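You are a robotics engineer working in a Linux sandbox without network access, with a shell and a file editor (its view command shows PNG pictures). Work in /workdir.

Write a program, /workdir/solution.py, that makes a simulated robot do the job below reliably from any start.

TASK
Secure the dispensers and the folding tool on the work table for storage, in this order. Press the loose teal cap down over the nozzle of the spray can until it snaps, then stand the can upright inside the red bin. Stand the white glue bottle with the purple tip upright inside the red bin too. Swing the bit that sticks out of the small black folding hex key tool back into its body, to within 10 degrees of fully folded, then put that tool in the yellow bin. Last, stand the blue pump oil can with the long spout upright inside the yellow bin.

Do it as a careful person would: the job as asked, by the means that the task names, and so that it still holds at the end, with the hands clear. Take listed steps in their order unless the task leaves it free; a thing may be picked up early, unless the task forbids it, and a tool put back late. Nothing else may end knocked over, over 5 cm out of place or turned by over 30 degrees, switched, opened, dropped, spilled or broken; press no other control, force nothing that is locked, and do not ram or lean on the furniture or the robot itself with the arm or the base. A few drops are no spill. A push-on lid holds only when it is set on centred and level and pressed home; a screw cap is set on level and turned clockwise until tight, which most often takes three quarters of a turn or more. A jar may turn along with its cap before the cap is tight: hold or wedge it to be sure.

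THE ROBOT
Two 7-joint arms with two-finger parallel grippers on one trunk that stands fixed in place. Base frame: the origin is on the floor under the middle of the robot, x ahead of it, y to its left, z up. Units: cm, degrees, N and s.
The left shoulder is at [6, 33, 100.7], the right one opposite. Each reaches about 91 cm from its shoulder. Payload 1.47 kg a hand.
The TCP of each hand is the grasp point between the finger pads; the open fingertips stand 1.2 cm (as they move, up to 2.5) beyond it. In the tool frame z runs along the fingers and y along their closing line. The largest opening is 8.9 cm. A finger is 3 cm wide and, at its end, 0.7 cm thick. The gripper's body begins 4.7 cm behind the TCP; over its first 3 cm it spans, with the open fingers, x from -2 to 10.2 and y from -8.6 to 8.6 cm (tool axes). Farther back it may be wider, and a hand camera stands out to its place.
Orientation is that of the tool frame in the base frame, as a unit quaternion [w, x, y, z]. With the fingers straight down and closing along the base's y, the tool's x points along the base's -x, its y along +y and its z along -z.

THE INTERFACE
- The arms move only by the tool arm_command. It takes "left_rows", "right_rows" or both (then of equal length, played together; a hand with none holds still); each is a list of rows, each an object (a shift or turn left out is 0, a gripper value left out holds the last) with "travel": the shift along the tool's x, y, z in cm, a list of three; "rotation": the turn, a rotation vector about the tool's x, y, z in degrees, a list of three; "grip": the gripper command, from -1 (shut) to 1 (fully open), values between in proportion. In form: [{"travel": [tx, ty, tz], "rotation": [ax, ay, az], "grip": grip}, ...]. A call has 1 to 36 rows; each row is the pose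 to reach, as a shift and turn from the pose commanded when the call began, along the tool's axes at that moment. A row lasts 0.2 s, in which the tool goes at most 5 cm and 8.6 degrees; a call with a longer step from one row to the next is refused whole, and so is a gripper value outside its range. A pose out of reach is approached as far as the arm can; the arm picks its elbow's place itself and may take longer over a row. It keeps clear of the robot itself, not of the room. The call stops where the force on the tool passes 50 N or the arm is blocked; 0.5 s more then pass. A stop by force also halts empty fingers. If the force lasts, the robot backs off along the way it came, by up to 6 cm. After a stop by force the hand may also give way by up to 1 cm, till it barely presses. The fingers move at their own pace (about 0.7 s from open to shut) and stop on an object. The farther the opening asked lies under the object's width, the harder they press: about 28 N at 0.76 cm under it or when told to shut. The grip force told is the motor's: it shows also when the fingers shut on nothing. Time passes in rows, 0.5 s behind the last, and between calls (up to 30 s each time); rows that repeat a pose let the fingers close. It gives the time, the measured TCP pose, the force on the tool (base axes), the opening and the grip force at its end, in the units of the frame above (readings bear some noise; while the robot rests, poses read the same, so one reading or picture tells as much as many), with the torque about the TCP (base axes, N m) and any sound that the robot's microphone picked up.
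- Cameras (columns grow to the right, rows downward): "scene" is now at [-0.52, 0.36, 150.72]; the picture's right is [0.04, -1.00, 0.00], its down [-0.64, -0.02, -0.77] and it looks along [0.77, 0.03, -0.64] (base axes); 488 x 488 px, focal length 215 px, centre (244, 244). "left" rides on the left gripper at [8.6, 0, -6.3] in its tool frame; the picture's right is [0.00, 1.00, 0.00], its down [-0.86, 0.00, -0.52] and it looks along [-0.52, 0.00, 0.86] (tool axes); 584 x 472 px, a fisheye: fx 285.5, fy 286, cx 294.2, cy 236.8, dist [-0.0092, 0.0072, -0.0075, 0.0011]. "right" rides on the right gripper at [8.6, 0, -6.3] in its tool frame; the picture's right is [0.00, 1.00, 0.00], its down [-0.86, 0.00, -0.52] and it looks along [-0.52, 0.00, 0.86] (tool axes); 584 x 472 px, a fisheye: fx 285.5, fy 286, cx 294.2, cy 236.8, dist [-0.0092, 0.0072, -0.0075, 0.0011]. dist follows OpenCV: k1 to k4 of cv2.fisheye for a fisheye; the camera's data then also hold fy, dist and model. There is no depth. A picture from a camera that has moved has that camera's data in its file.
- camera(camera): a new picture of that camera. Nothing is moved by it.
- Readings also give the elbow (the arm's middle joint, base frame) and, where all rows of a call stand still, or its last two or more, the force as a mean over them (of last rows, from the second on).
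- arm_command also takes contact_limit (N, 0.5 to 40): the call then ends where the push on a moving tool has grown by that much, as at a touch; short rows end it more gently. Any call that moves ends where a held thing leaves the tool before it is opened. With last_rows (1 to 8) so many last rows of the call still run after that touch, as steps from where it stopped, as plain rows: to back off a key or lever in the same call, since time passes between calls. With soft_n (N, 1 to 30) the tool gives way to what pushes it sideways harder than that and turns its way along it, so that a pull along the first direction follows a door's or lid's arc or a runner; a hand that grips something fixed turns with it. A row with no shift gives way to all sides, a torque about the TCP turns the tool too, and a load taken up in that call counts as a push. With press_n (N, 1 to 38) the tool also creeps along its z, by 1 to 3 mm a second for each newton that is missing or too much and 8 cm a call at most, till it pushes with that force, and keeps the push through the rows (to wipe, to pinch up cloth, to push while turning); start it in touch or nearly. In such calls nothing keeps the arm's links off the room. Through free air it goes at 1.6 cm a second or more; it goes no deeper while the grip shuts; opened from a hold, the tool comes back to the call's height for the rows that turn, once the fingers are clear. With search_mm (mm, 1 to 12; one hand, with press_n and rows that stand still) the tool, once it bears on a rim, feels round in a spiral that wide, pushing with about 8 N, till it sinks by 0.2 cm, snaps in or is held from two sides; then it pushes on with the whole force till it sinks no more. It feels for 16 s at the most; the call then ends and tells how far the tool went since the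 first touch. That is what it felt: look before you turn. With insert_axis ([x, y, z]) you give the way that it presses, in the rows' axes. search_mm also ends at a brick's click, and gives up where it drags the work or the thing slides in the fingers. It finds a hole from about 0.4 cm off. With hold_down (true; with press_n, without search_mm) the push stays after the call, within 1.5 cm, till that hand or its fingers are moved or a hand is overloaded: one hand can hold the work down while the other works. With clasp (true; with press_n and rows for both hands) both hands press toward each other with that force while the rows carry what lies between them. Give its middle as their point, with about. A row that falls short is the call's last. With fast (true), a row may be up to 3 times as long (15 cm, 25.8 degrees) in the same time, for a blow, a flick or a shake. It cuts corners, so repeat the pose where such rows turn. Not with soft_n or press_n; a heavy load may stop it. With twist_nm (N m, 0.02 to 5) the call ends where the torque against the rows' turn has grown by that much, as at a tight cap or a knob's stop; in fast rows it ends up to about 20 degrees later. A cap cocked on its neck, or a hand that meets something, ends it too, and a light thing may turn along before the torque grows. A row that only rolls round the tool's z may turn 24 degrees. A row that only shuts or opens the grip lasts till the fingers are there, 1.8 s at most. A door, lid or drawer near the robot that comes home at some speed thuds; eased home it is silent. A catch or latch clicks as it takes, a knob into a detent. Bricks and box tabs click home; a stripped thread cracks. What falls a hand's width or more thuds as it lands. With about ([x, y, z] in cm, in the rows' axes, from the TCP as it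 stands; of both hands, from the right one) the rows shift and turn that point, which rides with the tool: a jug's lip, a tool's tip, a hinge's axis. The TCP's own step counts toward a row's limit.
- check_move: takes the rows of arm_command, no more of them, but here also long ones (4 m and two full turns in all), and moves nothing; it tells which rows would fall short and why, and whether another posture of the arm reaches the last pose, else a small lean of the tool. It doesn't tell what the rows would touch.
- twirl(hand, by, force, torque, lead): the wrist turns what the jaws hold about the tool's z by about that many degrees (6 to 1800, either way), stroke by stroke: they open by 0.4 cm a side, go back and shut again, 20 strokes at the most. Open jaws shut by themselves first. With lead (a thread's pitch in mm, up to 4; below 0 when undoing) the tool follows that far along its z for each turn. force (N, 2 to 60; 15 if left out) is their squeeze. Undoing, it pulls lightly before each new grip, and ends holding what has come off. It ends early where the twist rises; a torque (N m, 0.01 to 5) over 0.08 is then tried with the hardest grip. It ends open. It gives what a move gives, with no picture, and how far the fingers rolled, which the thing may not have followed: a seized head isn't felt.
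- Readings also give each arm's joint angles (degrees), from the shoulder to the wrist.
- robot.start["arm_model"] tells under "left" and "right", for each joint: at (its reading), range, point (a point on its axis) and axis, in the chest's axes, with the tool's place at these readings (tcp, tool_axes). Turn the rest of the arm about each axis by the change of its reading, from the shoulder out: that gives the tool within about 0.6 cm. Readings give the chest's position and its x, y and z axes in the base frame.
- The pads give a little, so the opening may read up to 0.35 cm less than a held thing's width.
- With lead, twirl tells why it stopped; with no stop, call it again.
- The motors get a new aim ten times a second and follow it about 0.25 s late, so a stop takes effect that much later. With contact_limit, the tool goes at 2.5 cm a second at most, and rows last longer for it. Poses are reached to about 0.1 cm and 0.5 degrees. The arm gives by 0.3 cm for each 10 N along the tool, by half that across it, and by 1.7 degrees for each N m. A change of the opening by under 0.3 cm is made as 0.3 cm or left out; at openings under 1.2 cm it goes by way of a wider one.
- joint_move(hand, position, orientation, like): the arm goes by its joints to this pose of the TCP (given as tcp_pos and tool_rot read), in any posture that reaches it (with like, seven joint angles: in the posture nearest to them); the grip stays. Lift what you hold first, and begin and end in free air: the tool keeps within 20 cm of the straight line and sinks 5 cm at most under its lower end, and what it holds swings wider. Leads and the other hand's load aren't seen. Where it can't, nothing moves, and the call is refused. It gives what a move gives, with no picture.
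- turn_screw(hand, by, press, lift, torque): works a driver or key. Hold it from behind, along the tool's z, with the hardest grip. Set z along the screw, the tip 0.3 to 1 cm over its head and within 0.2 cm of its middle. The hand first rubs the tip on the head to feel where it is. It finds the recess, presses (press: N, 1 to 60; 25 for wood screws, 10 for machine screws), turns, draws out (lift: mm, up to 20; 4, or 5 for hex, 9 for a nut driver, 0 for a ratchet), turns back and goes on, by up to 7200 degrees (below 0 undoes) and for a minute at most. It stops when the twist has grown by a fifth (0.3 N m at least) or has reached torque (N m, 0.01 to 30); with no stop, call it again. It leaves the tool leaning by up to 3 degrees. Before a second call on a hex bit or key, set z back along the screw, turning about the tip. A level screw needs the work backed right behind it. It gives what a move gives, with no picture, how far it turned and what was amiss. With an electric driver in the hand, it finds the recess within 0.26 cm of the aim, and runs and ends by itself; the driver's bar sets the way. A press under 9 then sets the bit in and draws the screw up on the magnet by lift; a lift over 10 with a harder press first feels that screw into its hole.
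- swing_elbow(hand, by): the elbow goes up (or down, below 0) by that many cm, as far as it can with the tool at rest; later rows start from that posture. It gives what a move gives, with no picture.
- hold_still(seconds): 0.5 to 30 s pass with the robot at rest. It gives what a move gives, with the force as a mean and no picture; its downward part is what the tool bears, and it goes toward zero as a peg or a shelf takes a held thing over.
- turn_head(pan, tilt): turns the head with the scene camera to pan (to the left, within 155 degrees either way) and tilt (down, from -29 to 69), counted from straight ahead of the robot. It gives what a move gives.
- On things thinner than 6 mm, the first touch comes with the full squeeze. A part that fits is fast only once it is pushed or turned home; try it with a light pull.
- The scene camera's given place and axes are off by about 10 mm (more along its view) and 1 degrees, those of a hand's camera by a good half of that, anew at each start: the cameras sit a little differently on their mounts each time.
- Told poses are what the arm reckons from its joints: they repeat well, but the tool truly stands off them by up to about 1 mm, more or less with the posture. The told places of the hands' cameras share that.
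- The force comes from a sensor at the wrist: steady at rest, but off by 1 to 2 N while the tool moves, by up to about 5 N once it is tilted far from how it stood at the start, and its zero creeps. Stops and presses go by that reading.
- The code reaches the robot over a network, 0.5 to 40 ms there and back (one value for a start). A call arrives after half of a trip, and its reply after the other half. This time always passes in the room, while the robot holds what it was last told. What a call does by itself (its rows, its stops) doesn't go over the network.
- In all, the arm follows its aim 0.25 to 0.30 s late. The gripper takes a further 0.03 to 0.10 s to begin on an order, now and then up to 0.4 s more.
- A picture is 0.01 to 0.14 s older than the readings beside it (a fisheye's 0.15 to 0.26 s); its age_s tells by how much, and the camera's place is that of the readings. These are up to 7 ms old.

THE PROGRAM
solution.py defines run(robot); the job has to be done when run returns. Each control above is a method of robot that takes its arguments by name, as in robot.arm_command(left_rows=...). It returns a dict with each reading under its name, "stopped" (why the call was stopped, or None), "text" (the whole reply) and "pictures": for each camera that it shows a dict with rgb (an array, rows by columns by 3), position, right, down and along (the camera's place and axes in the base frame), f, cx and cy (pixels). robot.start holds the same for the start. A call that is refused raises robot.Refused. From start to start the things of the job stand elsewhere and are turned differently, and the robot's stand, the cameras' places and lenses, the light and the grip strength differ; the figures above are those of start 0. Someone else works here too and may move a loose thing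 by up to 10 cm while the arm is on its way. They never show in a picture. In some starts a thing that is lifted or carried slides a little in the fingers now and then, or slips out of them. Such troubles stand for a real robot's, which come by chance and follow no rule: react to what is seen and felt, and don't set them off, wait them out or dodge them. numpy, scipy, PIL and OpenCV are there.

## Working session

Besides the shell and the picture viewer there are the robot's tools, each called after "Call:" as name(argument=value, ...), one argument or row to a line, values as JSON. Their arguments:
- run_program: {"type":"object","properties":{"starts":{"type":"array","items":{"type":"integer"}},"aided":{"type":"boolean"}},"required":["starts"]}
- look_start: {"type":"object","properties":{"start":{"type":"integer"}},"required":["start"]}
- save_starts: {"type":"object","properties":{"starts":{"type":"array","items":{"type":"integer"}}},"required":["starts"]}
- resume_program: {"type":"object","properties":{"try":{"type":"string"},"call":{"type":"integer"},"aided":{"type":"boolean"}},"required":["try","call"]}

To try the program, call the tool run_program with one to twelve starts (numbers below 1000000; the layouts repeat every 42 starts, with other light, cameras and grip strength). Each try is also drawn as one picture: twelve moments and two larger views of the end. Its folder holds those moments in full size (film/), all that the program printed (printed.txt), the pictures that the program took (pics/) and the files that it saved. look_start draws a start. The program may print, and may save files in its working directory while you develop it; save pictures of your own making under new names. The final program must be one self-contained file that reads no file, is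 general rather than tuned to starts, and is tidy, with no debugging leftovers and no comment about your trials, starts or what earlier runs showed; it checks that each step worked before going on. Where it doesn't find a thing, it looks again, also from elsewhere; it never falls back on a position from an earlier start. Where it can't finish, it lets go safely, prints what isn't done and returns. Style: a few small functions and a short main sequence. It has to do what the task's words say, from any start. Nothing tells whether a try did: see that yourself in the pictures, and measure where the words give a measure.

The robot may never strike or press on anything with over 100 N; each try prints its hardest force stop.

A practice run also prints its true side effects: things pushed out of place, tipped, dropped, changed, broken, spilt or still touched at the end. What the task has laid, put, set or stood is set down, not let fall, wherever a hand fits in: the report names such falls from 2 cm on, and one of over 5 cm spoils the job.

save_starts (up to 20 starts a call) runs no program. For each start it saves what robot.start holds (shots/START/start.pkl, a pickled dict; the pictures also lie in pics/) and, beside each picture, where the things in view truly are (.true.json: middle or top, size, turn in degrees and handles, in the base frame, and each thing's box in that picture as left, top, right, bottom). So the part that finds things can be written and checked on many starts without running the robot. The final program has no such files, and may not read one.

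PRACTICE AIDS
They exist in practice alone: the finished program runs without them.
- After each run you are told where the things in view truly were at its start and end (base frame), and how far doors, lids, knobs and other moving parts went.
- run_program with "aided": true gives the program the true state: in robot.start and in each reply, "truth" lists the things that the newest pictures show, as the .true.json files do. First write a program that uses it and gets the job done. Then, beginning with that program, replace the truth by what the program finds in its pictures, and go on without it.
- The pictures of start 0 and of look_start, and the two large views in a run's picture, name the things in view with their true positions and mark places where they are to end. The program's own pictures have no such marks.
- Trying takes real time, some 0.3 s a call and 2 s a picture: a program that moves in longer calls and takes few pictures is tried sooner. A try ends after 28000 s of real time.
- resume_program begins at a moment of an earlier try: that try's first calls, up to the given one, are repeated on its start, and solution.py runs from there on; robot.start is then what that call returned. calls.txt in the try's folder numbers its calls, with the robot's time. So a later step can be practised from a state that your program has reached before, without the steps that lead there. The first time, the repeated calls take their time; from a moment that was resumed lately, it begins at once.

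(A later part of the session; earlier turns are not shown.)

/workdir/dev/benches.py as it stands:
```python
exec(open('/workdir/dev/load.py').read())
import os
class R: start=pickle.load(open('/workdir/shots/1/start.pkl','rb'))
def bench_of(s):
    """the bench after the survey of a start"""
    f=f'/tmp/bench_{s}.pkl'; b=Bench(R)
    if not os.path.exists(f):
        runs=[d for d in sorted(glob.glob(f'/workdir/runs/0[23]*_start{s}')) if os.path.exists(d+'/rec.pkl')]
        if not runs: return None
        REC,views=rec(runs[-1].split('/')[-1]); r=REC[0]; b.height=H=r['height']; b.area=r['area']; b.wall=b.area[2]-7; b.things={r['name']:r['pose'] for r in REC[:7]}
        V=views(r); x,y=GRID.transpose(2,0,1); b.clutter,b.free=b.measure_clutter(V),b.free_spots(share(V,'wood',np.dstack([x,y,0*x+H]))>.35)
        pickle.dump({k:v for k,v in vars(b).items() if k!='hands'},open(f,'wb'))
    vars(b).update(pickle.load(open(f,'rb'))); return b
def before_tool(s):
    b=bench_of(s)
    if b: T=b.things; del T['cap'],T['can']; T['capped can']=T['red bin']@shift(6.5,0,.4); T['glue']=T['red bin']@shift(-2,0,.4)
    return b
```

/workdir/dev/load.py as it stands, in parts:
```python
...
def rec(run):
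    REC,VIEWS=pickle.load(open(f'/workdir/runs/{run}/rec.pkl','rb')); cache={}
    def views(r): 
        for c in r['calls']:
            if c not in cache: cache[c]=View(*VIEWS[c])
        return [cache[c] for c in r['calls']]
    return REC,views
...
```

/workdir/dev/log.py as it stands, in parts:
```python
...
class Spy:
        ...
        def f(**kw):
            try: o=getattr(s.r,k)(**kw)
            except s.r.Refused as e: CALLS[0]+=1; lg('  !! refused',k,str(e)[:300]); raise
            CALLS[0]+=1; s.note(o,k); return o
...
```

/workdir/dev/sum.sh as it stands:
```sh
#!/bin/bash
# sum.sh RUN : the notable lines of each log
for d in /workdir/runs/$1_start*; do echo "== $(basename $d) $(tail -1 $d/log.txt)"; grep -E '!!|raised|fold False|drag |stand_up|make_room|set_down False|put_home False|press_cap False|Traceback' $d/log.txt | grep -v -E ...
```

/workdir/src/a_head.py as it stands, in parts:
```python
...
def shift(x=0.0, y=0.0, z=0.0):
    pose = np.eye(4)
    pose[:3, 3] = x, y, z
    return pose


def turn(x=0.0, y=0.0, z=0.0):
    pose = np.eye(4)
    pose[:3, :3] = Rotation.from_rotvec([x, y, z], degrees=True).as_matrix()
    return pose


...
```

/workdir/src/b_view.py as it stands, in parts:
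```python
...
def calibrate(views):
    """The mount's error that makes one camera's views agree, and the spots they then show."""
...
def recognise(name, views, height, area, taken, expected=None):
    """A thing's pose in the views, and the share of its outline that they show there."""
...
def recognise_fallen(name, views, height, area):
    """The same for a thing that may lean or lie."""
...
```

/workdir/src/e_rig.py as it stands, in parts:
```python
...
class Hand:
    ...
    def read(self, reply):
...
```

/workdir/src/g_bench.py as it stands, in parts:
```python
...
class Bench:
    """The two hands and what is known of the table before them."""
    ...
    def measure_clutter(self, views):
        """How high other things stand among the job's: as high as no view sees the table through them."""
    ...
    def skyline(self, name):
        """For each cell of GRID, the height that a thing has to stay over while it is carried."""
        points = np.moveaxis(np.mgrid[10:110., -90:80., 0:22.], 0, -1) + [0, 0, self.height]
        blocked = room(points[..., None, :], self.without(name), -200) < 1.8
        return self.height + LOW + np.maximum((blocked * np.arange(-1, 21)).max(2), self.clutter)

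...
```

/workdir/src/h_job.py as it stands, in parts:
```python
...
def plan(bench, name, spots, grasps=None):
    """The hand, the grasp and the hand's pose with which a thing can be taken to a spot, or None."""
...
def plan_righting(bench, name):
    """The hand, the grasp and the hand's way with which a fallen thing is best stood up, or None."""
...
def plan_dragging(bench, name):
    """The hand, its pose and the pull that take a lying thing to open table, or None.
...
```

Call:
run_program(
  starts=[62,63,43,65,66,67,68,69,70,71,72,73],
  aided=true,
)

```text
start 62: the program ran to its end; ended at 477 s after 299 calls; force stops 0; side effects: none; picture: runs/041_start62/film.png
truly, at the start (base frame, cm): contact cleaner can middle [67.6, 25.0, 79.6], turned -8.0 degrees; parts bin top [55.6, -4.8, 71.9], turned 30.0 degrees; glue bottle middle [47.4, -26.0, 80.2], turned -115.0 degrees; folding hex key tool middle [66.0, 15.0, 72.6], turned 90.0 degrees; parts bin middle [61.2, 46.4, 77.7], turned 85.0 degrees; oil can middle [51.0, -47.1, 80.8], turned -78.0 degrees; parts bin top [61.2, 46.4, 71.9], turned 85.0 degrees; lid middle [52.0, 28.0, 73.8], turned 90.0 degrees; parts bin middle [55.6, -4.8, 77.7], turned 30.0 degrees
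truly, at the end (base frame, cm): contact cleaner can middle [58.9, -10.6, 80.0], turned -8.0 degrees; glue bottle middle [54.8, -3.5, 80.6], turned -58.0 degrees; fold-out cross-head bit middle [65.5, 46.4, 73.1], turned to 0.1 degrees (shut 0.0, open 180.0); folding hex key tool middle [65.8, 47.7, 73.0], turned 175.0 degrees; parts bin middle [61.2, 46.4, 77.7], turned 85.0 degrees; oil can middle [54.7, 44.8, 81.2], turned 43.0 degrees; parts bin top [61.2, 46.4, 71.9], turned 85.0 degrees; grey fan plug middle [50.0, -67.5, 93.0], turned 180.0 degrees
truly, parts that move: fold-out cross-head bit turns from 0 (shut) to 180 (open) degrees: 178 at the start, -0 to 178 on the way, 0.1 at the end; five millimetre hex key turns from 0 (shut) to 180 (open) degrees: 0 at the start, 0 to 0.1 on the way, 0.1 at the end; six millimetre hex key turns from 0 (shut) to 180 (open) degrees: 0 at the start, 0 to 0.1 on the way, 0.1 at the end; hand vacuum switch turns from -11 (shut) to 11 (open) degrees: -11 at the start, -11 to -11 on the way, -11 at the end; three millimetre hex key turns from 0 (shut) to 180 (open) degrees: 0 at the start, 0 to 0.1 on the way, 0.1 at the end; fan rotor turns from 0 (shut) to 360 (open) degrees: -0 at the start, -0 to -0 on the way, -0 at the end; four millimetre hex key turns from 0 (shut) to 180 (open) degrees: 0 at the start, 0 to 0.1 on the way, 0.1 at the end; two millimetre hex key turns from 0 (shut) to 180 (open) degrees: 0 at the start, 0 to 0.1 on the way, 0.1 at the end

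start 63: the program ran to its end; ended at 492 s after 307 calls; force stops 0; side effects: none; picture: runs/041_start63/film.png
truly, at the start (base frame, cm): contact cleaner can middle [73.2, 19.0, 79.6], turned -3.0 degrees; glue bottle middle [72.4, -32.3, 80.2], turned 163.0 degrees; folding hex key tool middle [69.2, 9.3, 72.6], turned 19.0 degrees; parts bin middle [67.7, 46.4, 77.7], turned -178.0 degrees; oil can middle [75.3, -51.0, 80.8], turned 74.0 degrees; lid middle [62.0, 23.0, 73.8], turned 90.0 degrees
truly, at the end (base frame, cm): contact cleaner can middle [66.3, -20.5, 80.0], turned 5.0 degrees; glue bottle middle [68.5, -13.1, 80.6], turned 147.0 degrees; fold-out cross-head bit middle [64.4, 50.9, 73.1], turned to 0.1 degrees (shut 0.0, open 180.0); folding hex key tool middle [65.7, 50.8, 73.0], turned 92.0 degrees; parts bin middle [67.7, 46.4, 77.7], turned -178.0 degrees; oil can middle [65.7, 39.8, 81.2], turned 44.0 degrees; grey fan plug middle [60.0, -72.5, 93.0], turned -180.0 degrees; lid middle [66.3, -20.5, 87.2], turned 98.0 degrees
truly, parts that move: fold-out cross-head bit turns from 0 (shut) to 180 (open) degrees: 178 at the start, -0 to 178 on the way, 0.1 at the end; five millimetre hex key turns from 0 (shut) to 180 (open) degrees: 0 at the start, 0 to 0.1 on the way, 0.1 at the end; six millimetre hex key turns from 0 (shut) to 180 (open) degrees: 0 at the start, 0 to 0.1 on the way, 0.1 at the end; four millimetre hex key turns from 0 (shut) to 180 (open) degrees: 0 at the start, 0 to 0.1 on the way, 0.1 at the end; three millimetre hex key turns from 0 (shut) to 180 (open) degrees: 0 at the start, 0 to 0.1 on the way, 0.1 at the end; two millimetre hex key turns from 0 (shut) to 180 (open) degrees: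 0 at the start, 0 to 0.1 on the way, 0.1 at the end; hand vacuum switch turns from -11 (shut) to 11 (open) degrees: -11 at the start, -11 to -11 on the way, -11 at the end; fan rotor turns from 0 (shut) to 360 (open) degrees: -0 at the start, -0 to -0 on the way, -0 at the end

start 43: the program ran to its end; ended at 461 s after 296 calls; force stops 0; side effects: none; picture: runs/041_start43/film.png
truly, at the start (base frame, cm): contact cleaner can middle [52.3, 4.5, 79.6], turned 19.0 degrees; parts bin top [55.5, -14.3, 71.9], turned 98.0 degrees; glue bottle middle [50.0, -35.5, 80.2], turned -84.0 degrees; folding hex key tool middle [65.1, 10.7, 72.6], turned -23.0 degrees; parts bin middle [55.6, 39.3, 77.7], turned 123.0 degrees; oil can middle [52.4, -55.2, 80.8], turned 89.0 degrees; parts bin top [55.6, 39.3, 71.9], turned 123.0 degrees; lid middle [52.0, 18.0, 73.8], turned 90.0 degrees; parts bin middle [55.5, -14.3, 77.7], turned 98.0 degrees
truly, at the end (base frame, cm): contact cleaner can middle [62.0, -13.4, 80.0], turned 16.0 degrees; glue bottle middle [53.2, -14.8, 80.6], turned -67.0 degrees; fold-out cross-head bit middle [59.2, 41.4, 73.1], turned to 0.1 degrees (shut 0.0, open 180.0); folding hex key tool middle [59.6, 42.7, 73.0], turned 171.0 degrees; parts bin middle [55.6, 39.3, 77.7], turned 123.0 degrees; oil can middle [51.6, 34.0, 81.2], turned 81.0 degrees; grey fan plug middle [50.0, -77.5, 93.0], turned -180.0 degrees; three millimetre hex key middle [58.4, 40.8, 73.1], turned to 0.1 degrees (shut 0.0, open 180.0)
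truly, parts that move: fold-out cross-head bit turns from 0 (shut) to 180 (open) degrees: 178 at the start, -0 to 178 on the way, 0.1 at the end; five millimetre hex key turns from 0 (shut) to 180 (open) degrees: 0 at the start, 0 to 0.1 on the way, 0.1 at the end; six millimetre hex key turns from 0 (shut) to 180 (open) degrees: 0 at the start, 0 to 0.1 on the way, 0.1 at the end; hand vacuum switch turns from -11 (shut) to 11 (open) degrees: -11 at the start, -11 to -11 on the way, -11 at the end; four millimetre hex key turns from 0 (shut) to 180 (open) degrees: 0 at the start, 0 to 0.1 on the way, 0.1 at the end; three millimetre hex key turns from 0 (shut) to 180 (open) degrees: 0 at the start, 0 to 0.1 on the way, 0.1 at the end; fan rotor turns from 0 (shut) to 360 (open) degrees: -0 at the start, -0 to -0 on the way, -0 at the end; dust cup release button slides from 0 (shut) to 3 (open) mm: -0 at the start, -0 to -0 on the way, -0 at the end

start 65: the program did not end by itself; ended at 321 s after 214 calls; force stops 0; side effects: none; picture: runs/041_start65/film.png
truly, at the start (base frame, cm): contact cleaner can middle [58.4, 10.5, 79.6], turned -67.0 degrees; glue bottle middle [53.7, -32.2, 80.2], turned 112.0 degrees; folding hex key tool middle [68.9, 13.1, 72.6], turned 41.0 degrees; parts bin middle [58.8, 42.0, 77.7], turned 91.0 degrees; oil can middle [79.2, -42.0, 80.8], turned 9.0 degrees; parts bin top [58.8, 42.0, 71.9], turned 91.0 degrees; lid middle [57.0, 23.0, 73.8], turned 90.0 degrees; parts bin middle [67.1, -11.5, 77.7], turned 174.0 degrees
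truly, at the end (base frame, cm): contact cleaner can middle [67.8, -5.3, 80.0], turned -63.0 degrees; parts bin top [67.1, -11.5, 71.9], turned 174.0 degrees; glue bottle middle [67.1, -13.1, 80.6], turned 84.0 degrees; fold-out cross-head bit middle [66.2, 14.0, 72.7], turned to 0.0 degrees (shut 0.0, open 180.0); folding hex key tool middle [67.0, 15.1, 72.6], turned 150.0 degrees; parts bin middle [58.8, 42.0, 77.7], turned 91.0 degrees; oil can middle [79.2, -42.0, 80.8], turned 9.0 degrees; parts bin top [58.8, 42.0, 71.9], turned 91.0 degrees; lid middle [67.8, -5.3, 87.2], turned 84.0 degrees; three millimetre hex key middle [65.2, 13.7, 72.7], turned to 0.1 degrees (shut 0.0, open 180.0); six millimetre hex key middle [67.6, 17.2, 72.6], turned to 0.1 degrees (shut 0.0, open 180.0); five millimetre hex key middle [68.3, 16.8, 72.6], turned to 0.1 degrees (shut 0.0, open 180.0); parts bin middle [67.1, -11.5, 77.7], turned 174.0 degrees; black hand vacuum plug middle [84.5, 15.0, 73.4], turned -25.0 degrees; spare nozzle wheel middle [64.3, -19.5, 72.4], turned 174.0 degrees; grey fan plug middle [55.0, -72.5, 93.0], turned 180.0 degrees
truly, parts that move: fold-out cross-head bit turns from 0 (shut) to 180 (open) degrees: 178 at the start, -0 to 178 on the way, 0 at the end; four millimetre hex key turns from 0 (shut) to 180 (open) degrees: 0 at the start, 0 to 0.1 on the way, 0.1 at the end; five millimetre hex key turns from 0 (shut) to 180 (open) degrees: 0 at the start, 0 to 0.1 on the way, 0.1 at the end; six millimetre hex key turns from 0 (shut) to 180 (open) degrees: 0 at the start, 0 to 0.1 on the way, 0.1 at the end; two millimetre hex key turns from 0 (shut) to 180 (open) degrees: 0 at the start, 0 to 0.1 on the way, 0.1 at the end; fan rotor turns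 from 0 (shut) to 360 (open) degrees: -0 at the start, -0 to -0 on the way, -0 at the end; hand vacuum switch turns from -11 (shut) to 11 (open) degrees: -11 at the start, -11 to -11 on the way, -11 at the end; three millimetre hex key turns from 0 (shut) to 180 (open) degrees: 0 at the start, 0 to 0.1 on the way, 0.1 at the end

start 66: the program ran to its end; ended at 470 s after 300 calls; force stops 0; side effects: none; picture: runs/041_start66/film.png
truly, at the start (base frame, cm): contact cleaner can middle [54.6, 1.8, 79.6], turned 89.0 degrees; parts bin top [64.4, -18.0, 71.9], turned -170.0 degrees; glue bottle middle [66.2, -35.0, 80.2], turned -174.0 degrees; folding hex key tool middle [70.9, 12.5, 72.6], turned -30.0 degrees; parts bin middle [63.1, 36.5, 77.7], turned 100.0 degrees; oil can middle [54.2, -42.8, 80.8], turned 101.0 degrees; parts bin top [63.1, 36.5, 71.9], turned 100.0 degrees; lid middle [57.0, 18.0, 73.8], turned 90.0 degrees
truly, at the end (base frame, cm): contact cleaner can middle [63.1, -12.1, 80.0], turned 90.0 degrees; parts bin top [64.4, -18.0, 71.9], turned -170.0 degrees; glue bottle middle [64.8, -20.4, 80.6], turned -169.0 degrees; fold-out cross-head bit middle [67.4, 37.4, 73.1], turned to 0.1 degrees (shut 0.0, open 180.0); folding hex key tool middle [68.3, 38.4, 73.0], turned 146.0 degrees; parts bin middle [63.1, 36.5, 77.7], turned 100.0 degrees; oil can middle [57.2, 33.1, 81.2], turned 59.0 degrees; parts bin top [63.1, 36.5, 71.9], turned 100.0 degrees; grey fan plug middle [55.0, -77.5, 93.0], turned 180.0 degrees
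truly, parts that move: fold-out cross-head bit turns from 0 (shut) to 180 (open) degrees: 178 at the start, -0 to 178 on the way, 0.1 at the end; six millimetre hex key turns from 0 (shut) to 180 (open) degrees: 0 at the start, 0 to 0.1 on the way, 0.1 at the end; five millimetre hex key turns from 0 (shut) to 180 (open) degrees: 0 at the start, 0 to 0.1 on the way, 0.1 at the end; four millimetre hex key turns from 0 (shut) to 180 (open) degrees: 0 at the start, 0 to 0.1 on the way, 0.1 at the end; hand vacuum switch turns from -11 (shut) to 11 (open) degrees: -11 at the start, -11 to -11 on the way, -11 at the end; fan rotor turns from 0 (shut) to 360 (open) degrees: -0 at the start, -0 to -0 on the way, -0 at the end; three millimetre hex key turns from 0 (shut) to 180 (open) degrees: 0 at the start, 0 to 0.1 on the way, 0.1 at the end; two millimetre hex key turns from 0 (shut) to 180 (open) degrees: 0 at the start, 0 to 0.1 on the way, 0.1 at the end

start 67: the program ran to its end; ended at 524 s after 342 calls; force stops 0; side effects: none; picture: runs/041_start67/film.png
truly, at the start (base frame, cm): contact cleaner can middle [55.4, 3.1, 79.6], turned -104.0 degrees; glue bottle middle [67.7, -33.5, 80.2], turned 131.0 degrees; folding hex key tool middle [68.1, 7.4, 72.6], turned -107.0 degrees; parts bin middle [59.6, 36.5, 77.7], turned -15.0 degrees; oil can middle [72.3, -52.1, 80.8], turned -34.0 degrees; parts bin top [59.6, 36.5, 71.9], turned -15.0 degrees; lid middle [57.0, 18.0, 73.8], turned 90.0 degrees; parts bin middle [67.9, -14.7, 77.7], turned -178.0 degrees
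truly, at the end (base frame, cm): contact cleaner can middle [65.6, -8.7, 80.0], turned -110.0 degrees; parts bin top [67.9, -14.7, 71.9], turned -178.0 degrees; glue bottle middle [68.0, -16.4, 80.6], turned 123.0 degrees; fold-out cross-head bit middle [58.4, 31.7, 72.9], turned to -0.0 degrees (shut 0.0, open 180.0); folding hex key tool middle [59.7, 31.6, 73.0], turned -105.0 degrees; parts bin middle [59.6, 36.5, 77.7], turned -15.0 degrees; oil can middle [58.0, 38.4, 81.2], turned 27.0 degrees; parts bin top [59.6, 36.5, 71.9], turned -15.0 degrees; grey fan plug middle [55.0, -77.5, 93.0], turned -180.0 degrees
truly, parts that move: fold-out cross-head bit turns from 0 (shut) to 180 (open) degrees: 178 at the start, -0 to 180 on the way, -0 at the end; five millimetre hex key turns from 0 (shut) to 180 (open) degrees: 0 at the start, 0 to 1.3 on the way, -0 at the end; six millimetre hex key turns from 0 (shut) to 180 (open) degrees: 0 at the start, 0 to 1.9 on the way, -0 at the end; four millimetre hex key turns from 0 (shut) to 180 (open) degrees: 0 at the start, 0 to 0 on the way, -0 at the end; two millimetre hex key turns from 0 (shut) to 180 (open) degrees: 0 at the start, 0 to 0 on the way, -0 at the end; hand vacuum switch turns from -11 (shut) to 11 (open) degrees: -11 at the start, -11 to -11 on the way, -11 at the end; fan rotor turns from 0 (shut) to 360 (open) degrees: -0 at the start, -0 to -0 on the way, -0 at the end; three millimetre hex key turns from 0 (shut) to 180 (open) degrees: 0 at the start, 0 to 0 on the way, -0 at the end

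start 68: the program ran to its end; ended at 468 s after 298 calls; force stops 0; side effects: none; picture: runs/041_start68/film.png
truly, at the start (base frame, cm): contact cleaner can middle [58.1, 6.9, 79.6], turned -97.0 degrees; glue bottle middle [57.9, -21.0, 80.2], turned 86.0 degrees; folding hex key tool middle [77.2, 19.1, 72.6], turned -3.0 degrees; parts bin middle [67.6, 45.0, 77.7], turned 96.0 degrees; oil can middle [85.7, -44.3, 80.8], turned 142.0 degrees; parts bin top [67.6, 45.0, 71.9], turned 96.0 degrees
truly, at the end (base frame, cm): contact cleaner can middle [71.7, -9.8, 80.0], turned -96.0 degrees; parts bin top [72.1, -3.5, 71.9], turned -4.0 degrees; glue bottle middle [72.3, -1.2, 80.6], turned -18.0 degrees; folding hex key tool middle [72.9, 46.2, 73.0], turned 141.0 degrees; parts bin middle [67.6, 45.0, 77.7], turned 96.0 degrees; oil can middle [66.5, 44.8, 81.2], turned 150.0 degrees; parts bin top [67.6, 45.0, 71.9], turned 96.0 degrees; grey fan plug middle [60.0, -67.5, 93.0], turned -180.0 degrees
truly, parts that move: fold-out cross-head bit turns from 0 (shut) to 180 (open) degrees: 178 at the start, -0 to 178 on the way, 0.1 at the end; five millimetre hex key turns from 0 (shut) to 180 (open) degrees: 0 at the start, 0 to 0.1 on the way, 0.1 at the end; six millimetre hex key turns from 0 (shut) to 180 (open) degrees: 0 at the start, 0 to 0.1 on the way, 0.1 at the end; four millimetre hex key turns from 0 (shut) to 180 (open) degrees: 0 at the start, 0 to 0.1 on the way, 0.1 at the end; three millimetre hex key turns from 0 (shut) to 180 (open) degrees: 0 at the start, 0 to 0.1 on the way, 0.1 at the end; two millimetre hex key turns from 0 (shut) to 180 (open) degrees: 0 at the start, 0 to 0.1 on the way,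 0.1 at the end; hand vacuum switch turns from -11 (shut) to 11 (open) degrees: -11 at the start, -11 to -11 on the way, -11 at the end; dust cup release button slides from 0 (shut) to 3 (open) mm: -0 at the start, -0 to -0 on the way, -0 at the end

start 69: the program ran to its end; ended at 494 s after 334 calls; force stops 0; side effects: none; picture: runs/041_start69/film.png
truly, at the start (base frame, cm): contact cleaner can middle [32.1, 14.0, 79.6], turned 50.0 degrees; parts bin top [35.2, -5.7, 71.9], turned -68.0 degrees; glue bottle middle [47.6, -23.0, 80.2], turned -1.0 degrees; fold-out cross-head bit middle [37.4, 23.2, 72.5], turned to 178.0 degrees (shut 0.0, open 180.0); folding hex key tool middle [42.6, 22.3, 72.6], turned 83.0 degrees; parts bin middle [36.7, 46.6, 77.7], turned -17.0 degrees; oil can middle [38.5, -51.8, 80.8], turned -17.0 degrees; parts bin top [36.7, 46.6, 71.9], turned -17.0 degrees; parts bin middle [35.2, -5.7, 77.7], turned -68.0 degrees; lid middle [32.0, 28.0, 73.8], turned 90.0 degrees; spare nozzle wheel middle [40.9, 0.3, 72.4], turned -68.0 degrees; spare nozzle wheel middle [43.6, -4.5, 72.4], turned -68.0 degrees
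truly, at the end (base frame, cm): contact cleaner can middle [29.5, -7.9, 80.0], turned 50.0 degrees; glue bottle middle [37.7, -7.1, 80.6], turned 23.0 degrees; fold-out cross-head bit middle [35.5, 41.9, 72.9], turned to -0.0 degrees (shut 0.0, open 180.0); folding hex key tool middle [36.9, 41.7, 73.0], turned -106.0 degrees; parts bin middle [36.7, 46.6, 77.7], turned -17.0 degrees; oil can middle [36.6, 53.4, 81.2], turned -59.0 degrees; parts bin top [36.7, 46.6, 71.9], turned -17.0 degrees; grey fan plug middle [30.0, -67.5, 93.0], turned 180.0 degrees; two millimetre hex key middle [35.1, 43.2, 73.0], turned to -0.0 degrees (shut 0.0, open 180.0); three millimetre hex key middle [34.6, 41.4, 73.0], turned to -0.0 degrees (shut 0.0, open 180.0); five millimetre hex key middle [39.0, 41.4, 72.9], turned to 0.5 degrees (shut 0.0, open 180.0); six millimetre hex key middle [38.7, 40.5, 72.9], turned to -0.0 degrees (shut 0.0, open 180.0); four millimetre hex key middle [39.1, 42.0, 72.9], turned to -0.0 degrees (shut 0.0, open 180.0); fan cord middle [50.8, -54.3, 74.9]; lid middle [29.5, -7.9, 87.2], turned 55.0 degrees
truly, parts that move: fold-out cross-head bit turns from 0 (shut) to 180 (open) degrees: 178 at the start, -0 to 180 on the way, -0 at the end; five millimetre hex key turns from 0 (shut) to 180 (open) degrees: 0 at the start, 0 to 0.7 on the way, 0.5 at the end; six millimetre hex key turns from 0 (shut) to 180 (open) degrees: 0 at the start, 0 to 0.1 on the way, -0 at the end; hand vacuum switch turns from -11 (shut) to 11 (open) degrees: -11 at the start, -11 to -11 on the way, -11 at the end; dust cup release button slides from 0 (shut) to 3 (open) mm: -0 at the start, -0 to -0 on the way, -0 at the end; three millimetre hex key turns from 0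 (shut) to 180 (open) degrees: 0 at the start, 0 to 0 on the way, -0 at the end; fan rotor turns from 0 (shut) to 360 (open) degrees: -0 at the start, -0 to -0 on the way, -0 at the end; two millimetre hex key turns from 0 (shut) to 180 (open) degrees: 0 at the start, 0 to 0 on the way, -0 at the end

start 70: the program ran to its end; ended at 620 s after 425 calls; force stops 0; side effects: none; picture: runs/041_start70/film.png
truly, at the start (base frame, cm): contact cleaner can middle [50.3, 19.5, 79.6], turned -10.0 degrees; parts bin top [55.8, 0.3, 71.9], turned 124.0 degrees; glue bottle middle [63.3, -23.6, 80.2], turned -89.0 degrees; fold-out cross-head bit middle [60.9, 27.5, 72.5], turned to 178.0 degrees (shut 0.0, open 180.0); folding hex key tool middle [61.9, 22.3, 72.6], turned 13.0 degrees; parts bin middle [54.1, 49.1, 77.7], turned 3.0 degrees; oil can middle [56.0, -35.8, 80.8], turned -13.0 degrees; parts bin top [54.1, 49.1, 71.9], turned 3.0 degrees; lid middle [52.0, 28.0, 73.8], turned 90.0 degrees; parts bin middle [55.8, 0.3, 77.7], turned 124.0 degrees; spare nozzle wheel middle [47.9, -2.6, 72.4], turned 124.0 degrees; spare nozzle wheel middle [51.5, -6.8, 72.4], turned 124.0 degrees
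truly, at the end (base frame, cm): contact cleaner can middle [61.0, 3.5, 80.0], turned -16.0 degrees; glue bottle middle [52.8, 0.4, 80.6], turned -56.0 degrees; fold-out cross-head bit middle [52.4, 42.3, 73.1], turned to 0.1 degrees (shut 0.0, open 180.0); folding hex key tool middle [53.5, 43.1, 73.0], turned 138.0 degrees; parts bin middle [54.1, 49.1, 77.7], turned 3.0 degrees; oil can middle [52.3, 49.9, 81.2], turned 57.0 degrees; grey fan plug middle [50.0, -67.5, 93.0], turned 180.0 degrees; six millimetre hex key middle [54.4, 45.1, 73.0], turned to 3.9 degrees (shut 0.0, open 180.0); five millimetre hex key middle [55.1, 44.5, 73.0], turned to 3.5 degrees (shut 0.0, open 180.0); four millimetre hex key middle [55.6, 44.0, 73.0], turned to 3.5 degrees (shut 0.0, open 180.0)
truly, parts that move: fold-out cross-head bit turns from 0 (shut) to 180 (open) degrees: 178 at the start, -0 to 178 on the way, 0.1 at the end; five millimetre hex key turns from 0 (shut) to 180 (open) degrees: 0 at the start, 0 to 3.5 on the way, 3.5 at the end; six millimetre hex key turns from 0 (shut) to 180 (open) degrees: 0 at the start, 0 to 3.9 on the way, 3.9 at the end; hand vacuum switch turns from -11 (shut) to 11 (open) degrees: -11 at the start, -11 to -11 on the way, -11 at the end; fan rotor turns from 0 (shut) to 360 (open) degrees: -0 at the start, -0 to -0 on the way, -0 at the end; dust cup release button slides from 0 (shut) to 3 (open) mm: -0 at the start, -0 to -0 on the way, -0 at the end; four millimetre hex key turns from 0 (shut) to 180 (open) degrees: 0 at the start, 0 to 3.5 on the way, 3.5 at the end; two millimetre hex key turns from 0 (shut) to 180 (open) degrees: 0 at the start, 0 to 4.4 on the way, 4.4 at the end

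start 71: the program ran to its end; ended at 477 s after 302 calls; force stops 0; side effects: none; picture: runs/041_start71/film.png
truly, at the start (base frame, cm): contact cleaner can middle [51.4, 6.9, 79.6], turned 174.0 degrees; parts bin top [55.9, -11.3, 71.9], turned -108.0 degrees; glue bottle middle [68.0, -29.3, 80.2], turned -89.0 degrees; folding hex key tool middle [65.6, 19.3, 72.6], turned 146.0 degrees; parts bin middle [52.3, 45.6, 77.7], turned -12.0 degrees; oil can middle [53.3, -37.6, 80.8], turned 114.0 degrees; parts bin top [52.3, 45.6, 71.9], turned -12.0 degrees; parts bin middle [55.9, -11.3, 77.7], turned -108.0 degrees; lid middle [52.0, 23.0, 73.8], turned 90.0 degrees; spare nozzle wheel middle [64.1, -10.3, 72.4], turned -108.0 degrees; spare nozzle wheel middle [63.1, -15.7, 72.4], turned -108.0 degrees
truly, at the end (base frame, cm): contact cleaner can middle [50.3, -9.6, 80.0], turned 176.0 degrees; glue bottle middle [58.2, -12.0, 80.6], turned -79.0 degrees; fold-out cross-head bit middle [52.6, 38.5, 73.1], turned to 0.1 degrees (shut 0.0, open 180.0); folding hex key tool middle [52.1, 39.8, 73.0], turned -147.0 degrees; parts bin middle [52.3, 45.6, 77.7], turned -12.0 degrees; oil can middle [52.7, 46.5, 81.2], turned 114.0 degrees; parts bin top [52.3, 45.6, 71.9], turned -12.0 degrees; grey fan plug middle [50.0, -72.5, 93.0], turned -180.0 degrees; six millimetre hex key middle [50.4, 41.2, 73.0], turned to 0.1 degrees (shut 0.0, open 180.0); five millimetre hex key middle [51.2, 41.7, 73.0], turned to 0.1 degrees (shut 0.0, open 180.0); four millimetre hex key middle [51.7, 42.0, 73.0], turned to 0.1 degrees (shut 0.0, open 180.0); lid middle [50.3, -9.6, 87.2], turned 91.0 degrees
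truly, parts that move: fold-out cross-head bit turns from 0 (shut) to 180 (open) degrees: 178 at the start, -0 to 178 on the way, 0.1 at the end; six millimetre hex key turns from 0 (shut) to 180 (open) degrees: 0 at the start, 0 to 0.1 on the way, 0.1 at the end; five millimetre hex key turns from 0 (shut) to 180 (open) degrees: 0 at the start, 0 to 0.1 on the way, 0.1 at the end; four millimetre hex key turns from 0 (shut) to 180 (open) degrees: 0 at the start, 0 to 0.1 on the way, 0.1 at the end; hand vacuum switch turns from -11 (shut) to 11 (open) degrees: -11 at the start, -11 to -11 on the way, -11 at the end; two millimetre hex key turns from 0 (shut) to 180 (open) degrees: 0 at the start, 0 to 0.1 on the way, 0.1 at the end; dust cup release button slides from 0 (shut) to 3 (open) mm: -0 at the start, -0 to -0 on the way, -0 at the end; fan rotor turns from 0 (shut) to 360 (open) degrees: -0 at the start, -0 to -0 on the way, -0 at the end

start 72: the program ran to its end; ended at 483 s after 305 calls; force stops 0; side effects: none; picture: runs/041_start72/film.png
truly, at the start (base frame, cm): contact cleaner can middle [43.3, 27.3, 79.6], turned 119.0 degrees; parts bin top [35.9, -3.7, 71.9], turned 118.0 degrees; glue bottle middle [37.5, -21.2, 80.2], turned 141.0 degrees; fold-out cross-head bit middle [34.6, 15.1, 72.5], turned to 178.0 degrees (shut 0.0, open 180.0); folding hex key tool middle [39.7, 16.6, 72.6], turned 109.0 degrees; parts bin middle [36.2, 51.3, 77.7], turned -99.0 degrees; oil can middle [56.4, -52.1, 80.9], turned 1.0 degrees; parts bin top [36.2, 51.3, 71.9], turned -99.0 degrees; lid middle [32.0, 28.0, 73.8], turned 90.0 degrees; parts bin middle [35.9, -3.7, 77.7], turned 118.0 degrees; six millimetre hex key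 middle [41.5, 17.8, 72.7], turned to 0.0 degrees (shut 0.0, open 180.0); five millimetre hex key middle [41.8, 17.0, 72.7], turned to 0.0 degrees (shut 0.0, open 180.0); spare nozzle wheel middle [31.0, -10.4, 72.4], turned 118.0 degrees; spare nozzle wheel middle [27.7, -5.9, 72.4], turned 118.0 degrees
truly, at the end (base frame, cm): contact cleaner can middle [41.4, -0.7, 80.0], turned 117.0 degrees; glue bottle middle [34.9, -6.6, 80.6], turned 118.0 degrees; fold-out cross-head bit middle [39.4, 51.1, 73.1], turned to 0.4 degrees (shut 0.0, open 180.0); folding hex key tool middle [40.1, 49.9, 73.0], turned 37.0 degrees; parts bin middle [36.2, 51.3, 77.7], turned -99.0 degrees; oil can middle [29.4, 54.6, 81.2], turned -56.0 degrees; parts bin top [36.2, 51.3, 71.9], turned -99.0 degrees; grey fan plug middle [30.0, -67.5, 93.0], turned 180.0 degrees; four millimetre hex key middle [40.6, 47.6, 73.0], turned to 0.2 degrees (shut 0.0, open 180.0); five millimetre hex key middle [41.1, 48.0, 73.0], turned to 0.2 degrees (shut 0.0, open 180.0); six millimetre hex key middle [41.8, 48.6, 73.0], turned to 0.2 degrees (shut 0.0, open 180.0); two millimetre hex key middle [38.1, 51.0, 73.1], turned to 0.2 degrees (shut 0.0, open 180.0); three millimetre hex key middle [39.6, 52.1, 73.1], turned to 0.2 degrees (shut 0.0, open 180.0); fan cord middle [50.7, -54.3, 74.9]
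truly, parts that move: fold-out cross-head bit turns from 0 (shut) to 180 (open) degrees: 178 at the start, -0 to 178 on the way, 0.4 at the end; six millimetre hex key turns from 0 (shut) to 180 (open) degrees: 0 at the start, 0 to 0.2 on the way, 0.2 at the end; five millimetre hex key turns from 0 (shut) to 180 (open) degrees: 0 at the start, 0 to 0.2 on the way, 0.2 at the end; hand vacuum switch turns from -11 (shut) to 11 (open) degrees: -11 at the start, -11 to -11 on the way, -11 at the end; dust cup release button slides from 0 (shut) to 3 (open) mm: -0 at the start, -0 to -0 on the way, -0 at the end; fan rotor turns from 0 (shut) to 360 (open) degrees: -0 at the start, -0 to -0 on the way, -0 at the end; four millimetre hex key turns from 0 (shut) to 180 (open) degrees: 0 at the start, 0 to 0.2 on the way, 0.2 at the end; three millimetre hex key turns from 0 (shut) to 180 (open) degrees: 0 at the start, 0 to 0.2 on the way, 0.2 at the end

start 73: the program ran to its end; ended at 478 s after 295 calls; force stops 0; side effects: none; picture: runs/041_start73/film.png
truly, at the start (base frame, cm): contact cleaner can middle [71.1, 21.3, 79.6], turned -36.0 degrees; parts bin top [61.2, -12.2, 71.9], turned -74.0 degrees; glue bottle middle [52.2, -45.3, 80.2], turned -87.0 degrees; folding hex key tool middle [69.0, 12.6, 72.6], turned -83.0 degrees; parts bin middle [63.1, 41.9, 77.7], turned -67.0 degrees; oil can middle [73.6, -48.7, 80.8], turned -57.0 degrees; parts bin top [63.1, 41.9, 71.9], turned -67.0 degrees; lid middle [57.0, 23.0, 73.8], turned 90.0 degrees; parts bin middle [61.2, -12.2, 77.7], turned -74.0 degrees
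truly, at the end (base frame, cm): contact cleaner can middle [54.7, -12.1, 80.0], turned -35.0 degrees; parts bin top [61.2, -12.2, 71.9], turned -74.0 degrees; glue bottle middle [63.4, -11.6, 80.6], turned -71.0 degrees; folding hex key tool middle [58.0, 41.4, 73.0], turned -157.0 degrees; parts bin middle [63.1, 41.9, 77.7], turned -67.0 degrees; oil can middle [63.7, 44.5, 81.2], turned -25.0 degrees; parts bin top [63.1, 41.9, 71.9], turned -67.0 degrees; grey fan plug middle [55.0, -72.5, 93.0], turned 180.0 degrees; lid middle [54.7, -12.1, 87.2], turned 93.0 degrees; six millimetre hex key middle [56.7, 43.1, 73.0], turned to 0.2 degrees (shut 0.0, open 180.0); five millimetre hex key middle [57.5, 43.5, 73.0], turned to 0.2 degrees (shut 0.0, open 180.0)
truly, parts that move: six millimetre hex key turns from 0 (shut) to 180 (open) degrees: 0 at the start, 0 to 0.2 on the way, 0.2 at the end; fold-out cross-head bit turns from 0 (shut) to 180 (open) degrees: 178 at the start, -0 to 178 on the way, 0.3 at the end; five millimetre hex key turns from 0 (shut) to 180 (open) degrees: 0 at the start, 0 to 0.2 on the way, 0.2 at the end; four millimetre hex key turns from 0 (shut) to 180 (open) degrees: 0 at the start, 0 to 0.2 on the way, 0.2 at the end; two millimetre hex key turns from 0 (shut) to 180 (open) degrees: 0 at the start, 0 to 0.1 on the way, 0.1 at the end; fan rotor turns from 0 (shut) to 360 (open) degrees: -0 at the start, -0 to -0 on the way, -0 at the end; hand vacuum switch turns from -11 (shut) to 11 (open) degrees: -11 at the start, -11 to -11 on the way, -11 at the end; three millimetre hex key turns from 0 (shut) to 180 (open) degrees: 0 at the start, 0 to 0.1 on the way, 0.1 at the end
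```

```bash
cd /workdir; tail -8 runs/041_start65/log.txt | cut -c1-200; cat runs/041_start65/printed.txt; ls -la --time-style=full-iso runs/041_start65 | head -20; tail -3 runs/041_start65/calls.txt; dmesg 2>/dev/null | tail -5; cat /sys/fs/cgroup/memory.events /sys/fs/cgroup/memory.max /sys/fs/cgroup/memory.peak 2>/dev/null; free -m; for d in runs/041_*; do echo $d $(stat -c '%w %y' $d/log.txt | cut -c12-19,48-56); done; dev/sum.sh 041
```

```text
[199 302s]   hold tool l w 4.12 F [ 0.1  0.2 -1.5] z 2.89
[199 302s] carry l [67.37 15.77 77.73] w 4.12 F [ 0.1  0.2 -1.5] q [ 66  65 -58  89  27  47  72] (0s)
[200 305s]   hold tool l w 4.12 F [ 0.6 -0.1  0. ] z -0.09
[200 305s]   let_go tool w 4.12 z -0.11 at [67.37 15.65]
[202 309s] set_down True l [67.29 15.72 98.66] w 5.12 F [ 0.1  0.4 -0.1] q [ 68  50 -69  78  19  70  68] (0s)
[202 309s] put_aside  (0s)
[208 316s]   see yellow bin n2 q 0.89 [59.06 42.06 71.63] face 0.67/0.00 yaw 2 tilt 0 moved 0.1 err [0.26 0.06] 0.8 ttilt 0
[214 321s]   see tool n2 q 0.90 [67.11 15.36 71.63] face 0.23/0.27 yaw -121 tilt 0 bit 0.02 keys 0.05 tbit 0.0 moved 0.3 err [0.11 0.26] -1.2 ttilt 1
total 1312
drwxr-xr-x   4 agent agent    4096 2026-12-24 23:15:49.472225336 +0000 .
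drwxr-xr-x 172 agent agent    4096 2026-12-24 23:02:11.096190818 +0000 ..
-rw-r--r--   1 agent agent    4581 1970-01-01 00:00:00.000000000 +0000 calls.txt
drwxr-xr-x   2 agent agent    4096 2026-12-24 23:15:49.444225335 +0000 film
-rw-r--r--   1 agent agent 1214365 1970-01-01 00:00:00.000000000 +0000 film.png
-rw-r--r--   1 agent agent    9371 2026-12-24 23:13:10.356218625 +0000 log.txt
drwxr-xr-x   2 agent agent    4096 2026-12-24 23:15:11.096223718 +0000 pics
-rw-r--r--   1 agent agent       0 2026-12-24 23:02:11.640969380 +0000 printed.txt
-rw-r--r--   1 agent agent   86750 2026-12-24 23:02:11.101104304 +0000 solution.py
212 319.8 s joint_move
213 320.8 s hold_still
214 320.8 s camera
               total        used        free      shared  buff/cache   available
Mem:            3984         355        3464          13         394        3628
Swap:              0           0           0
runs/041_start43 22:59:5623:18:41.
runs/041_start62 22:59:5623:18:15.
runs/041_start63 22:59:5823:19:42.
runs/041_start65 23:02:1123:13:10.
runs/041_start66 23:00:4823:19:00.
runs/041_start67 23:00:5523:20:28.
runs/041_start68 22:59:5823:18:35.
runs/041_start69 23:01:0523:20:15.
runs/041_start70 23:02:1123:23:05.
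runs/041_start71 23:02:0223:19:43.
runs/041_start72 23:00:5923:19:13.
runs/041_start73 23:02:0423:19:36.
== 041_start43 [296 461s] real 1125
== 041_start62 [299 478s] real 1100
== 041_start63 [307 492s] real 1183
== 041_start65 [214 321s]   see tool n2 q 0.90 [67.11 15.36 71.63] face 0.23/0.27 yaw -121 tilt 0 bit 0.02 keys 0.05 tbit 0.0 moved 0.3 err [0.11 0.26] -1.2 ttilt 1
== 041_start66 [300 470s] real 1092
== 041_start67 [342 524s] real 1173
[184 263s]   !! arm_command stopped in row 7 (left hand): the held thing left the tool;  
[187 267s] fold raised Lost('the tool is not in the fingers')
[208 300s]   !! arm_command stopped in row 10 (left hand): the held thing left the tool; 
== 041_start68 [298 468s] real 1117
== 041_start69 [334 494s] real 1150
[187 255s]   !! arm_command stopped in row 11 (left hand): the held thing left the tool; 
[190 259s] fold raised Lost('the tool is not in the fingers')
[290 428s] set_down False r [41.44 11.86 93.56] w 0.89 F [-0.7 -0.3 -3.1] q [ 22  25  36  94 -16  66  62] (0s)
[293 432s] set_down False r [47.24  8.94 93.57] w 0.89 F [ 0.2 -0.3 -3.7] q [ 19  29  33  88 -16  69  55] (0s)
[296 436s] set_down False r [47.4  17.95 93.53] w 0.89 F [ 0.   0.  -3.5] q [ 33  43  30  65 -20  77  60] (0s)
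== 041_start70 [425 620s] real 1254
[282 382s]   !! arm_command stopped in row 5 (left hand): the held thing left the tool;  
[285 386s] fold raised Lost('the tool is not in the fingers')
== 041_start71 [302 476s] real 1061
== 041_start72 [305 483s] real 1094
== 041_start73 [295 478s] real 1052
```

```bash
cd /workdir; awk '{n=substr($1,2)+0} n>=272' runs/041_start69/log.txt | cut -c1-190; cat > /tmp/mem.py <<'E'
exec(open('/workdir/dev/benches.py').read())
import tracemalloc,resource
def rss(): return resource.getrusage(resource.RUSAGE_SELF).ru_maxrss//1024
print('base',rss())
b=Bench(R); S,M=pickle.load(open('/workdir/dev/state.pkl','rb')); vars(b).update(S); T=b.things
tracemalloc.start()
def m(tag,f):
    tracemalloc.reset_peak(); t=time.time(); r=f(); print(tag,tracemalloc.get_traced_memory()[1]>>20,'MB',round(time.time()-t,1),'s rss',rss()); return r
m('cap',lambda:plan(b,'cap',homes)); del T['cap'],T['can']
m('glue',lambda:plan(b,'glue',homes)); m('tool',lambda:plan(b,'tool',homes)); m('fold',lambda:plan(b,'tool',functools.partial(folding_spots,upturned=False)))
m('oil',lambda:plan(b,'oil can',homes)); m('oil2',lambda:plan(b,'oil can',spare_spots)); m('sky',lambda:b.skyline('glue'))
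T['glue']=shift(68,0,73.7)@turn(y=90)@turn(z=90); m('right',lambda:plan_righting(b,'glue')); m('drag',lambda:plan_dragging(b,'glue'))
REC,views=rec('041_start62'); V=m('views',lambda:views(REC[0])); m('calib',lambda:calibrate(V[:5])); m('rec',lambda:recognise('red bin',V,b.height,b.area,[])); m('rec',lambda:recognise('tool',V,b.height,b.area,[]))
m('fallen',lambda:recognise_fallen('glue',V,b.height,np.array(b.area))); m('clutter',lambda:b.measure_clutter(V))
E
python /tmp/mem.py
```

```text
[272 398s]   see yellow bin n2 q 0.88 [36.77 46.52 71.57] face 0.80/0.00 yaw -107 tilt 0 moved 0.0 err [ 0.07 -0.08] -0.3 ttilt 0
[279 404s]   see oil can n2 q 0.69 [ 41.17 -52.56  71.57] face 0.86/0.07 yaw -18 tilt 1 moved 0.2 err [-0.11  0.09] -0.6 ttilt 0
[279 404s]   see fallen oil can n2 q 0.72 lean 2 ttilt 0 err [-0.15  0.03  0.03]
[279 404s] plan oil can homes NONE (1s)
[279 404s] plan oil can spare_spots right grasp [0] gap 3.0 (1s)
[284 415s]   see oil can n1 q 0.72 [ 40.74 -52.4   71.57] face 0.75/0.10 yaw -18 tilt 3 moved 0.5 err [-0.53  0.25] -0.9 ttilt 0
[286 419s] grab r [ 39.64 -52.15  87.05] w 0.89 F [0.1 0.4 0.1] q [-29  -7  -1 142   0  46 -12] (0s)
[286 419s]   hold oil can r w 0.89 F [0.1 0.4 0.1] z -0.0
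[287 420s]   hold oil can r w 0.89 F [ 0.4 -0.3 -3.9] z 2.74
[287 420s] pick r [ 39.61 -52.22  89.79] w 0.89 F [ 0.4 -0.3 -3.9] q [-29 -10  -1 140   1  51 -13] (0s)
[287 420s]   way oil can rows 24 high 14 top 16 x 17/25/17 m 20
[288 426s]   hold oil can r w 0.89 F [-1.2  0.   7.6] z 3.37
[288 426s] carry r [41.35 12.22 90.42] w 0.89 F [-1.2  0.   7.6] q [ 22  27  36  97 -18  61  64] (0s)
[289 427s]   hold oil can r w 0.89 F [-0.4 -0.1 -2.2] z 3.36
[290 428s] set_down False r [41.44 11.86 93.56] w 0.89 F [-0.7 -0.3 -3.1] q [ 22  25  36  94 -16  66  62] (0s)
[290 428s]   way oil can rows 6 high 0 top 4 x 19/25/23 m 21
[291 430s]   hold oil can r w 0.92 F [0.1 1.2 4.9] z 3.52
[291 430s] carry r [47.62  9.28 90.57] w 0.92 F [0.1 1.2 4.9] q [ 19  30  33  92 -18  63  56] (0s)
[292 431s]   hold oil can r w 0.89 F [-0.2  0.1 -2.7] z 3.53
[293 432s] set_down False r [47.24  8.94 93.57] w 0.89 F [ 0.2 -0.3 -3.7] q [ 19  29  33  88 -16  69  55] (0s)
[293 432s]   way oil can rows 5 high 0 top 4 x 23/23/23 m 8
[294 434s]   hold oil can r w 0.89 F [-0.9 -1.2  5.5] z 3.44
[294 434s] carry r [47.54 18.05 90.49] w 0.89 F [-0.9 -1.2  5.5] q [ 33  45  30  67 -22  73  62] (0s)
[295 435s]   hold oil can r w 0.89 F [-0.1 -0.9 -2. ] z 3.44
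[296 436s] set_down False r [47.4  17.95 93.53] w 0.89 F [ 0.   0.  -3.5] q [ 33  43  30  65 -20  77  60] (0s)
[296 436s]   way oil can rows 6 high 0 top 4 x 24/29/29 m 12
[297 438s]   hold oil can r w 0.89 F [-0.3  0.6 -1.4] z 2.85
[297 438s] carry r [53.3   5.99 89.9 ] w 0.89 F [-0.3  0.6 -1.4] q [ 18  34  29  85 -17  65  50] (0s)
[298 439s]   hold oil can r w 0.89 F [ 0.1  0.2 -2. ] z 2.86
[298 439s]   let_go oil can w 0.89 z 2.85 at [53.32  6.02]
[300 441s] set_down True r [53.29  6.01 98.47] w 1.95 F [ 0.  -0.1 -0.2] q [ 19  31  29  75 -15  77  48] (0s)
[300 441s] put_aside  (1s)
[307 447s]   see yellow bin n2 q 0.89 [36.76 46.52 71.57] face 0.80/0.00 yaw -107 tilt 0 moved 0.0 err [ 0.06 -0.08] -0.3 ttilt 0
[313 452s]   see oil can n2 q 0.69 [48.63 13.69 71.52] face 0.35/0.04 yaw -33 tilt 3 moved 9.9 err [-0.28  0.34] -2.7 ttilt 0
[313 452s]   see fallen oil can n2 q 0.66 lean 7 ttilt 0 err [-0.53  0.73 -1.21]
[313 452s] plan oil can homes left grasp [1] gap 3.0 (2s)
[318 464s]   see oil can n1 q 0.78 [48.96 13.34 71.57] face 0.70/0.07 yaw -30 tilt 1 moved 0.5 err [ 0.05 -0.01] 0.4 ttilt 0
[320 469s] grab l [47.76 14.04 87.36] w 0.89 F [-0.2 -0.9  1.1] q [ 23  -2   1 140   3  30 -12] (0s)
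[320 469s]   hold oil can l w 0.89 F [-0.2 -0.9  1.1] z 0.0
[321 470s]   hold oil can l w 0.89 F [-0.3 -0.2 -3.9] z 2.69
[321 470s] pick l [47.81 14.18 90.05] w 0.89 F [-0.3 -0.2 -3.9] q [ 23  -4   1 138   3  35 -11] (0s)
[321 470s]   hold oil can l w 0.89 F [-0.3 -0.2 -3.9] z 2.69
[321 470s] carry l [47.81 14.18 90.05] w 0.89 F [-0.3 -0.2 -3.9] q [ 23  -4   1 138   3  35 -11] (0s)
[323 471s]   see yellow bin n1 q 0.71 [36.49 45.91 71.57] face 0.00/0.00 yaw -107 tilt 0 moved 0.7 err [-0.21 -0.69] -0.4 ttilt 0
[323 471s]   way oil can rows 17 high 13 top 16 x 22/22/12 m 14
[324 475s]   hold oil can l w 0.89 F [ 0.1 -0.3 -3.7] z 3.27
[324 475s] carry l [37.36 52.25 90.63] w 0.89 F [ 0.1 -0.3 -3.7] q [ 15 -22 -52 142  -3  53 -92] (0s)
[325 478s]   hold oil can l w 0.89 F [ 0.3 -0.1 -3. ] z 0.39
[325 478s]   let_go oil can w 0.89 z 0.38 at [37.26 52.16]
[327 482s] set_down True l [ 37.25  52.25 103.2 ] w 1.85 F [ 0.  -0.3 -0.4] q [ 11 -30 -43 128  -5  74 -85] (0s)
[327 482s] put_home True (1s)
[333 487s]   see oil can n2 q 0.53 [37.93 50.48 71.97] face 0.86/0.43 yaw -57 tilt 2 moved 0.4 err [-0.16 -0.43] 2.2 ttilt 0
[333 487s]   see fallen oil can n2 q 0.19 lean 77 ttilt 0 err [ -4.48  -5.51 -12.66]
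[334 494s] real 1150
base 96
cap 5 MB 1.1 s rss 105
glue 10 MB 2.1 s rss 111
tool 141 MB 6.8 s rss 273
fold 22 MB 7.4 s rss 273
oil 2 MB 2.0 s rss 273
oil2 7 MB 2.1 s rss 273
sky 18 MB 0.0 s rss 273
right 58 MB 7.8 s rss 273
drag 3 MB 7.3 s rss 273
views 226 MB 0.5 s rss 334
calib 218 MB 1.3 s rss 406
rec 216 MB 2.6 s rss 408
rec 225 MB 1.1 s rss 408
fallen 241 MB 15.5 s rss 408
clutter 221 MB 0.3 s rss 409
```

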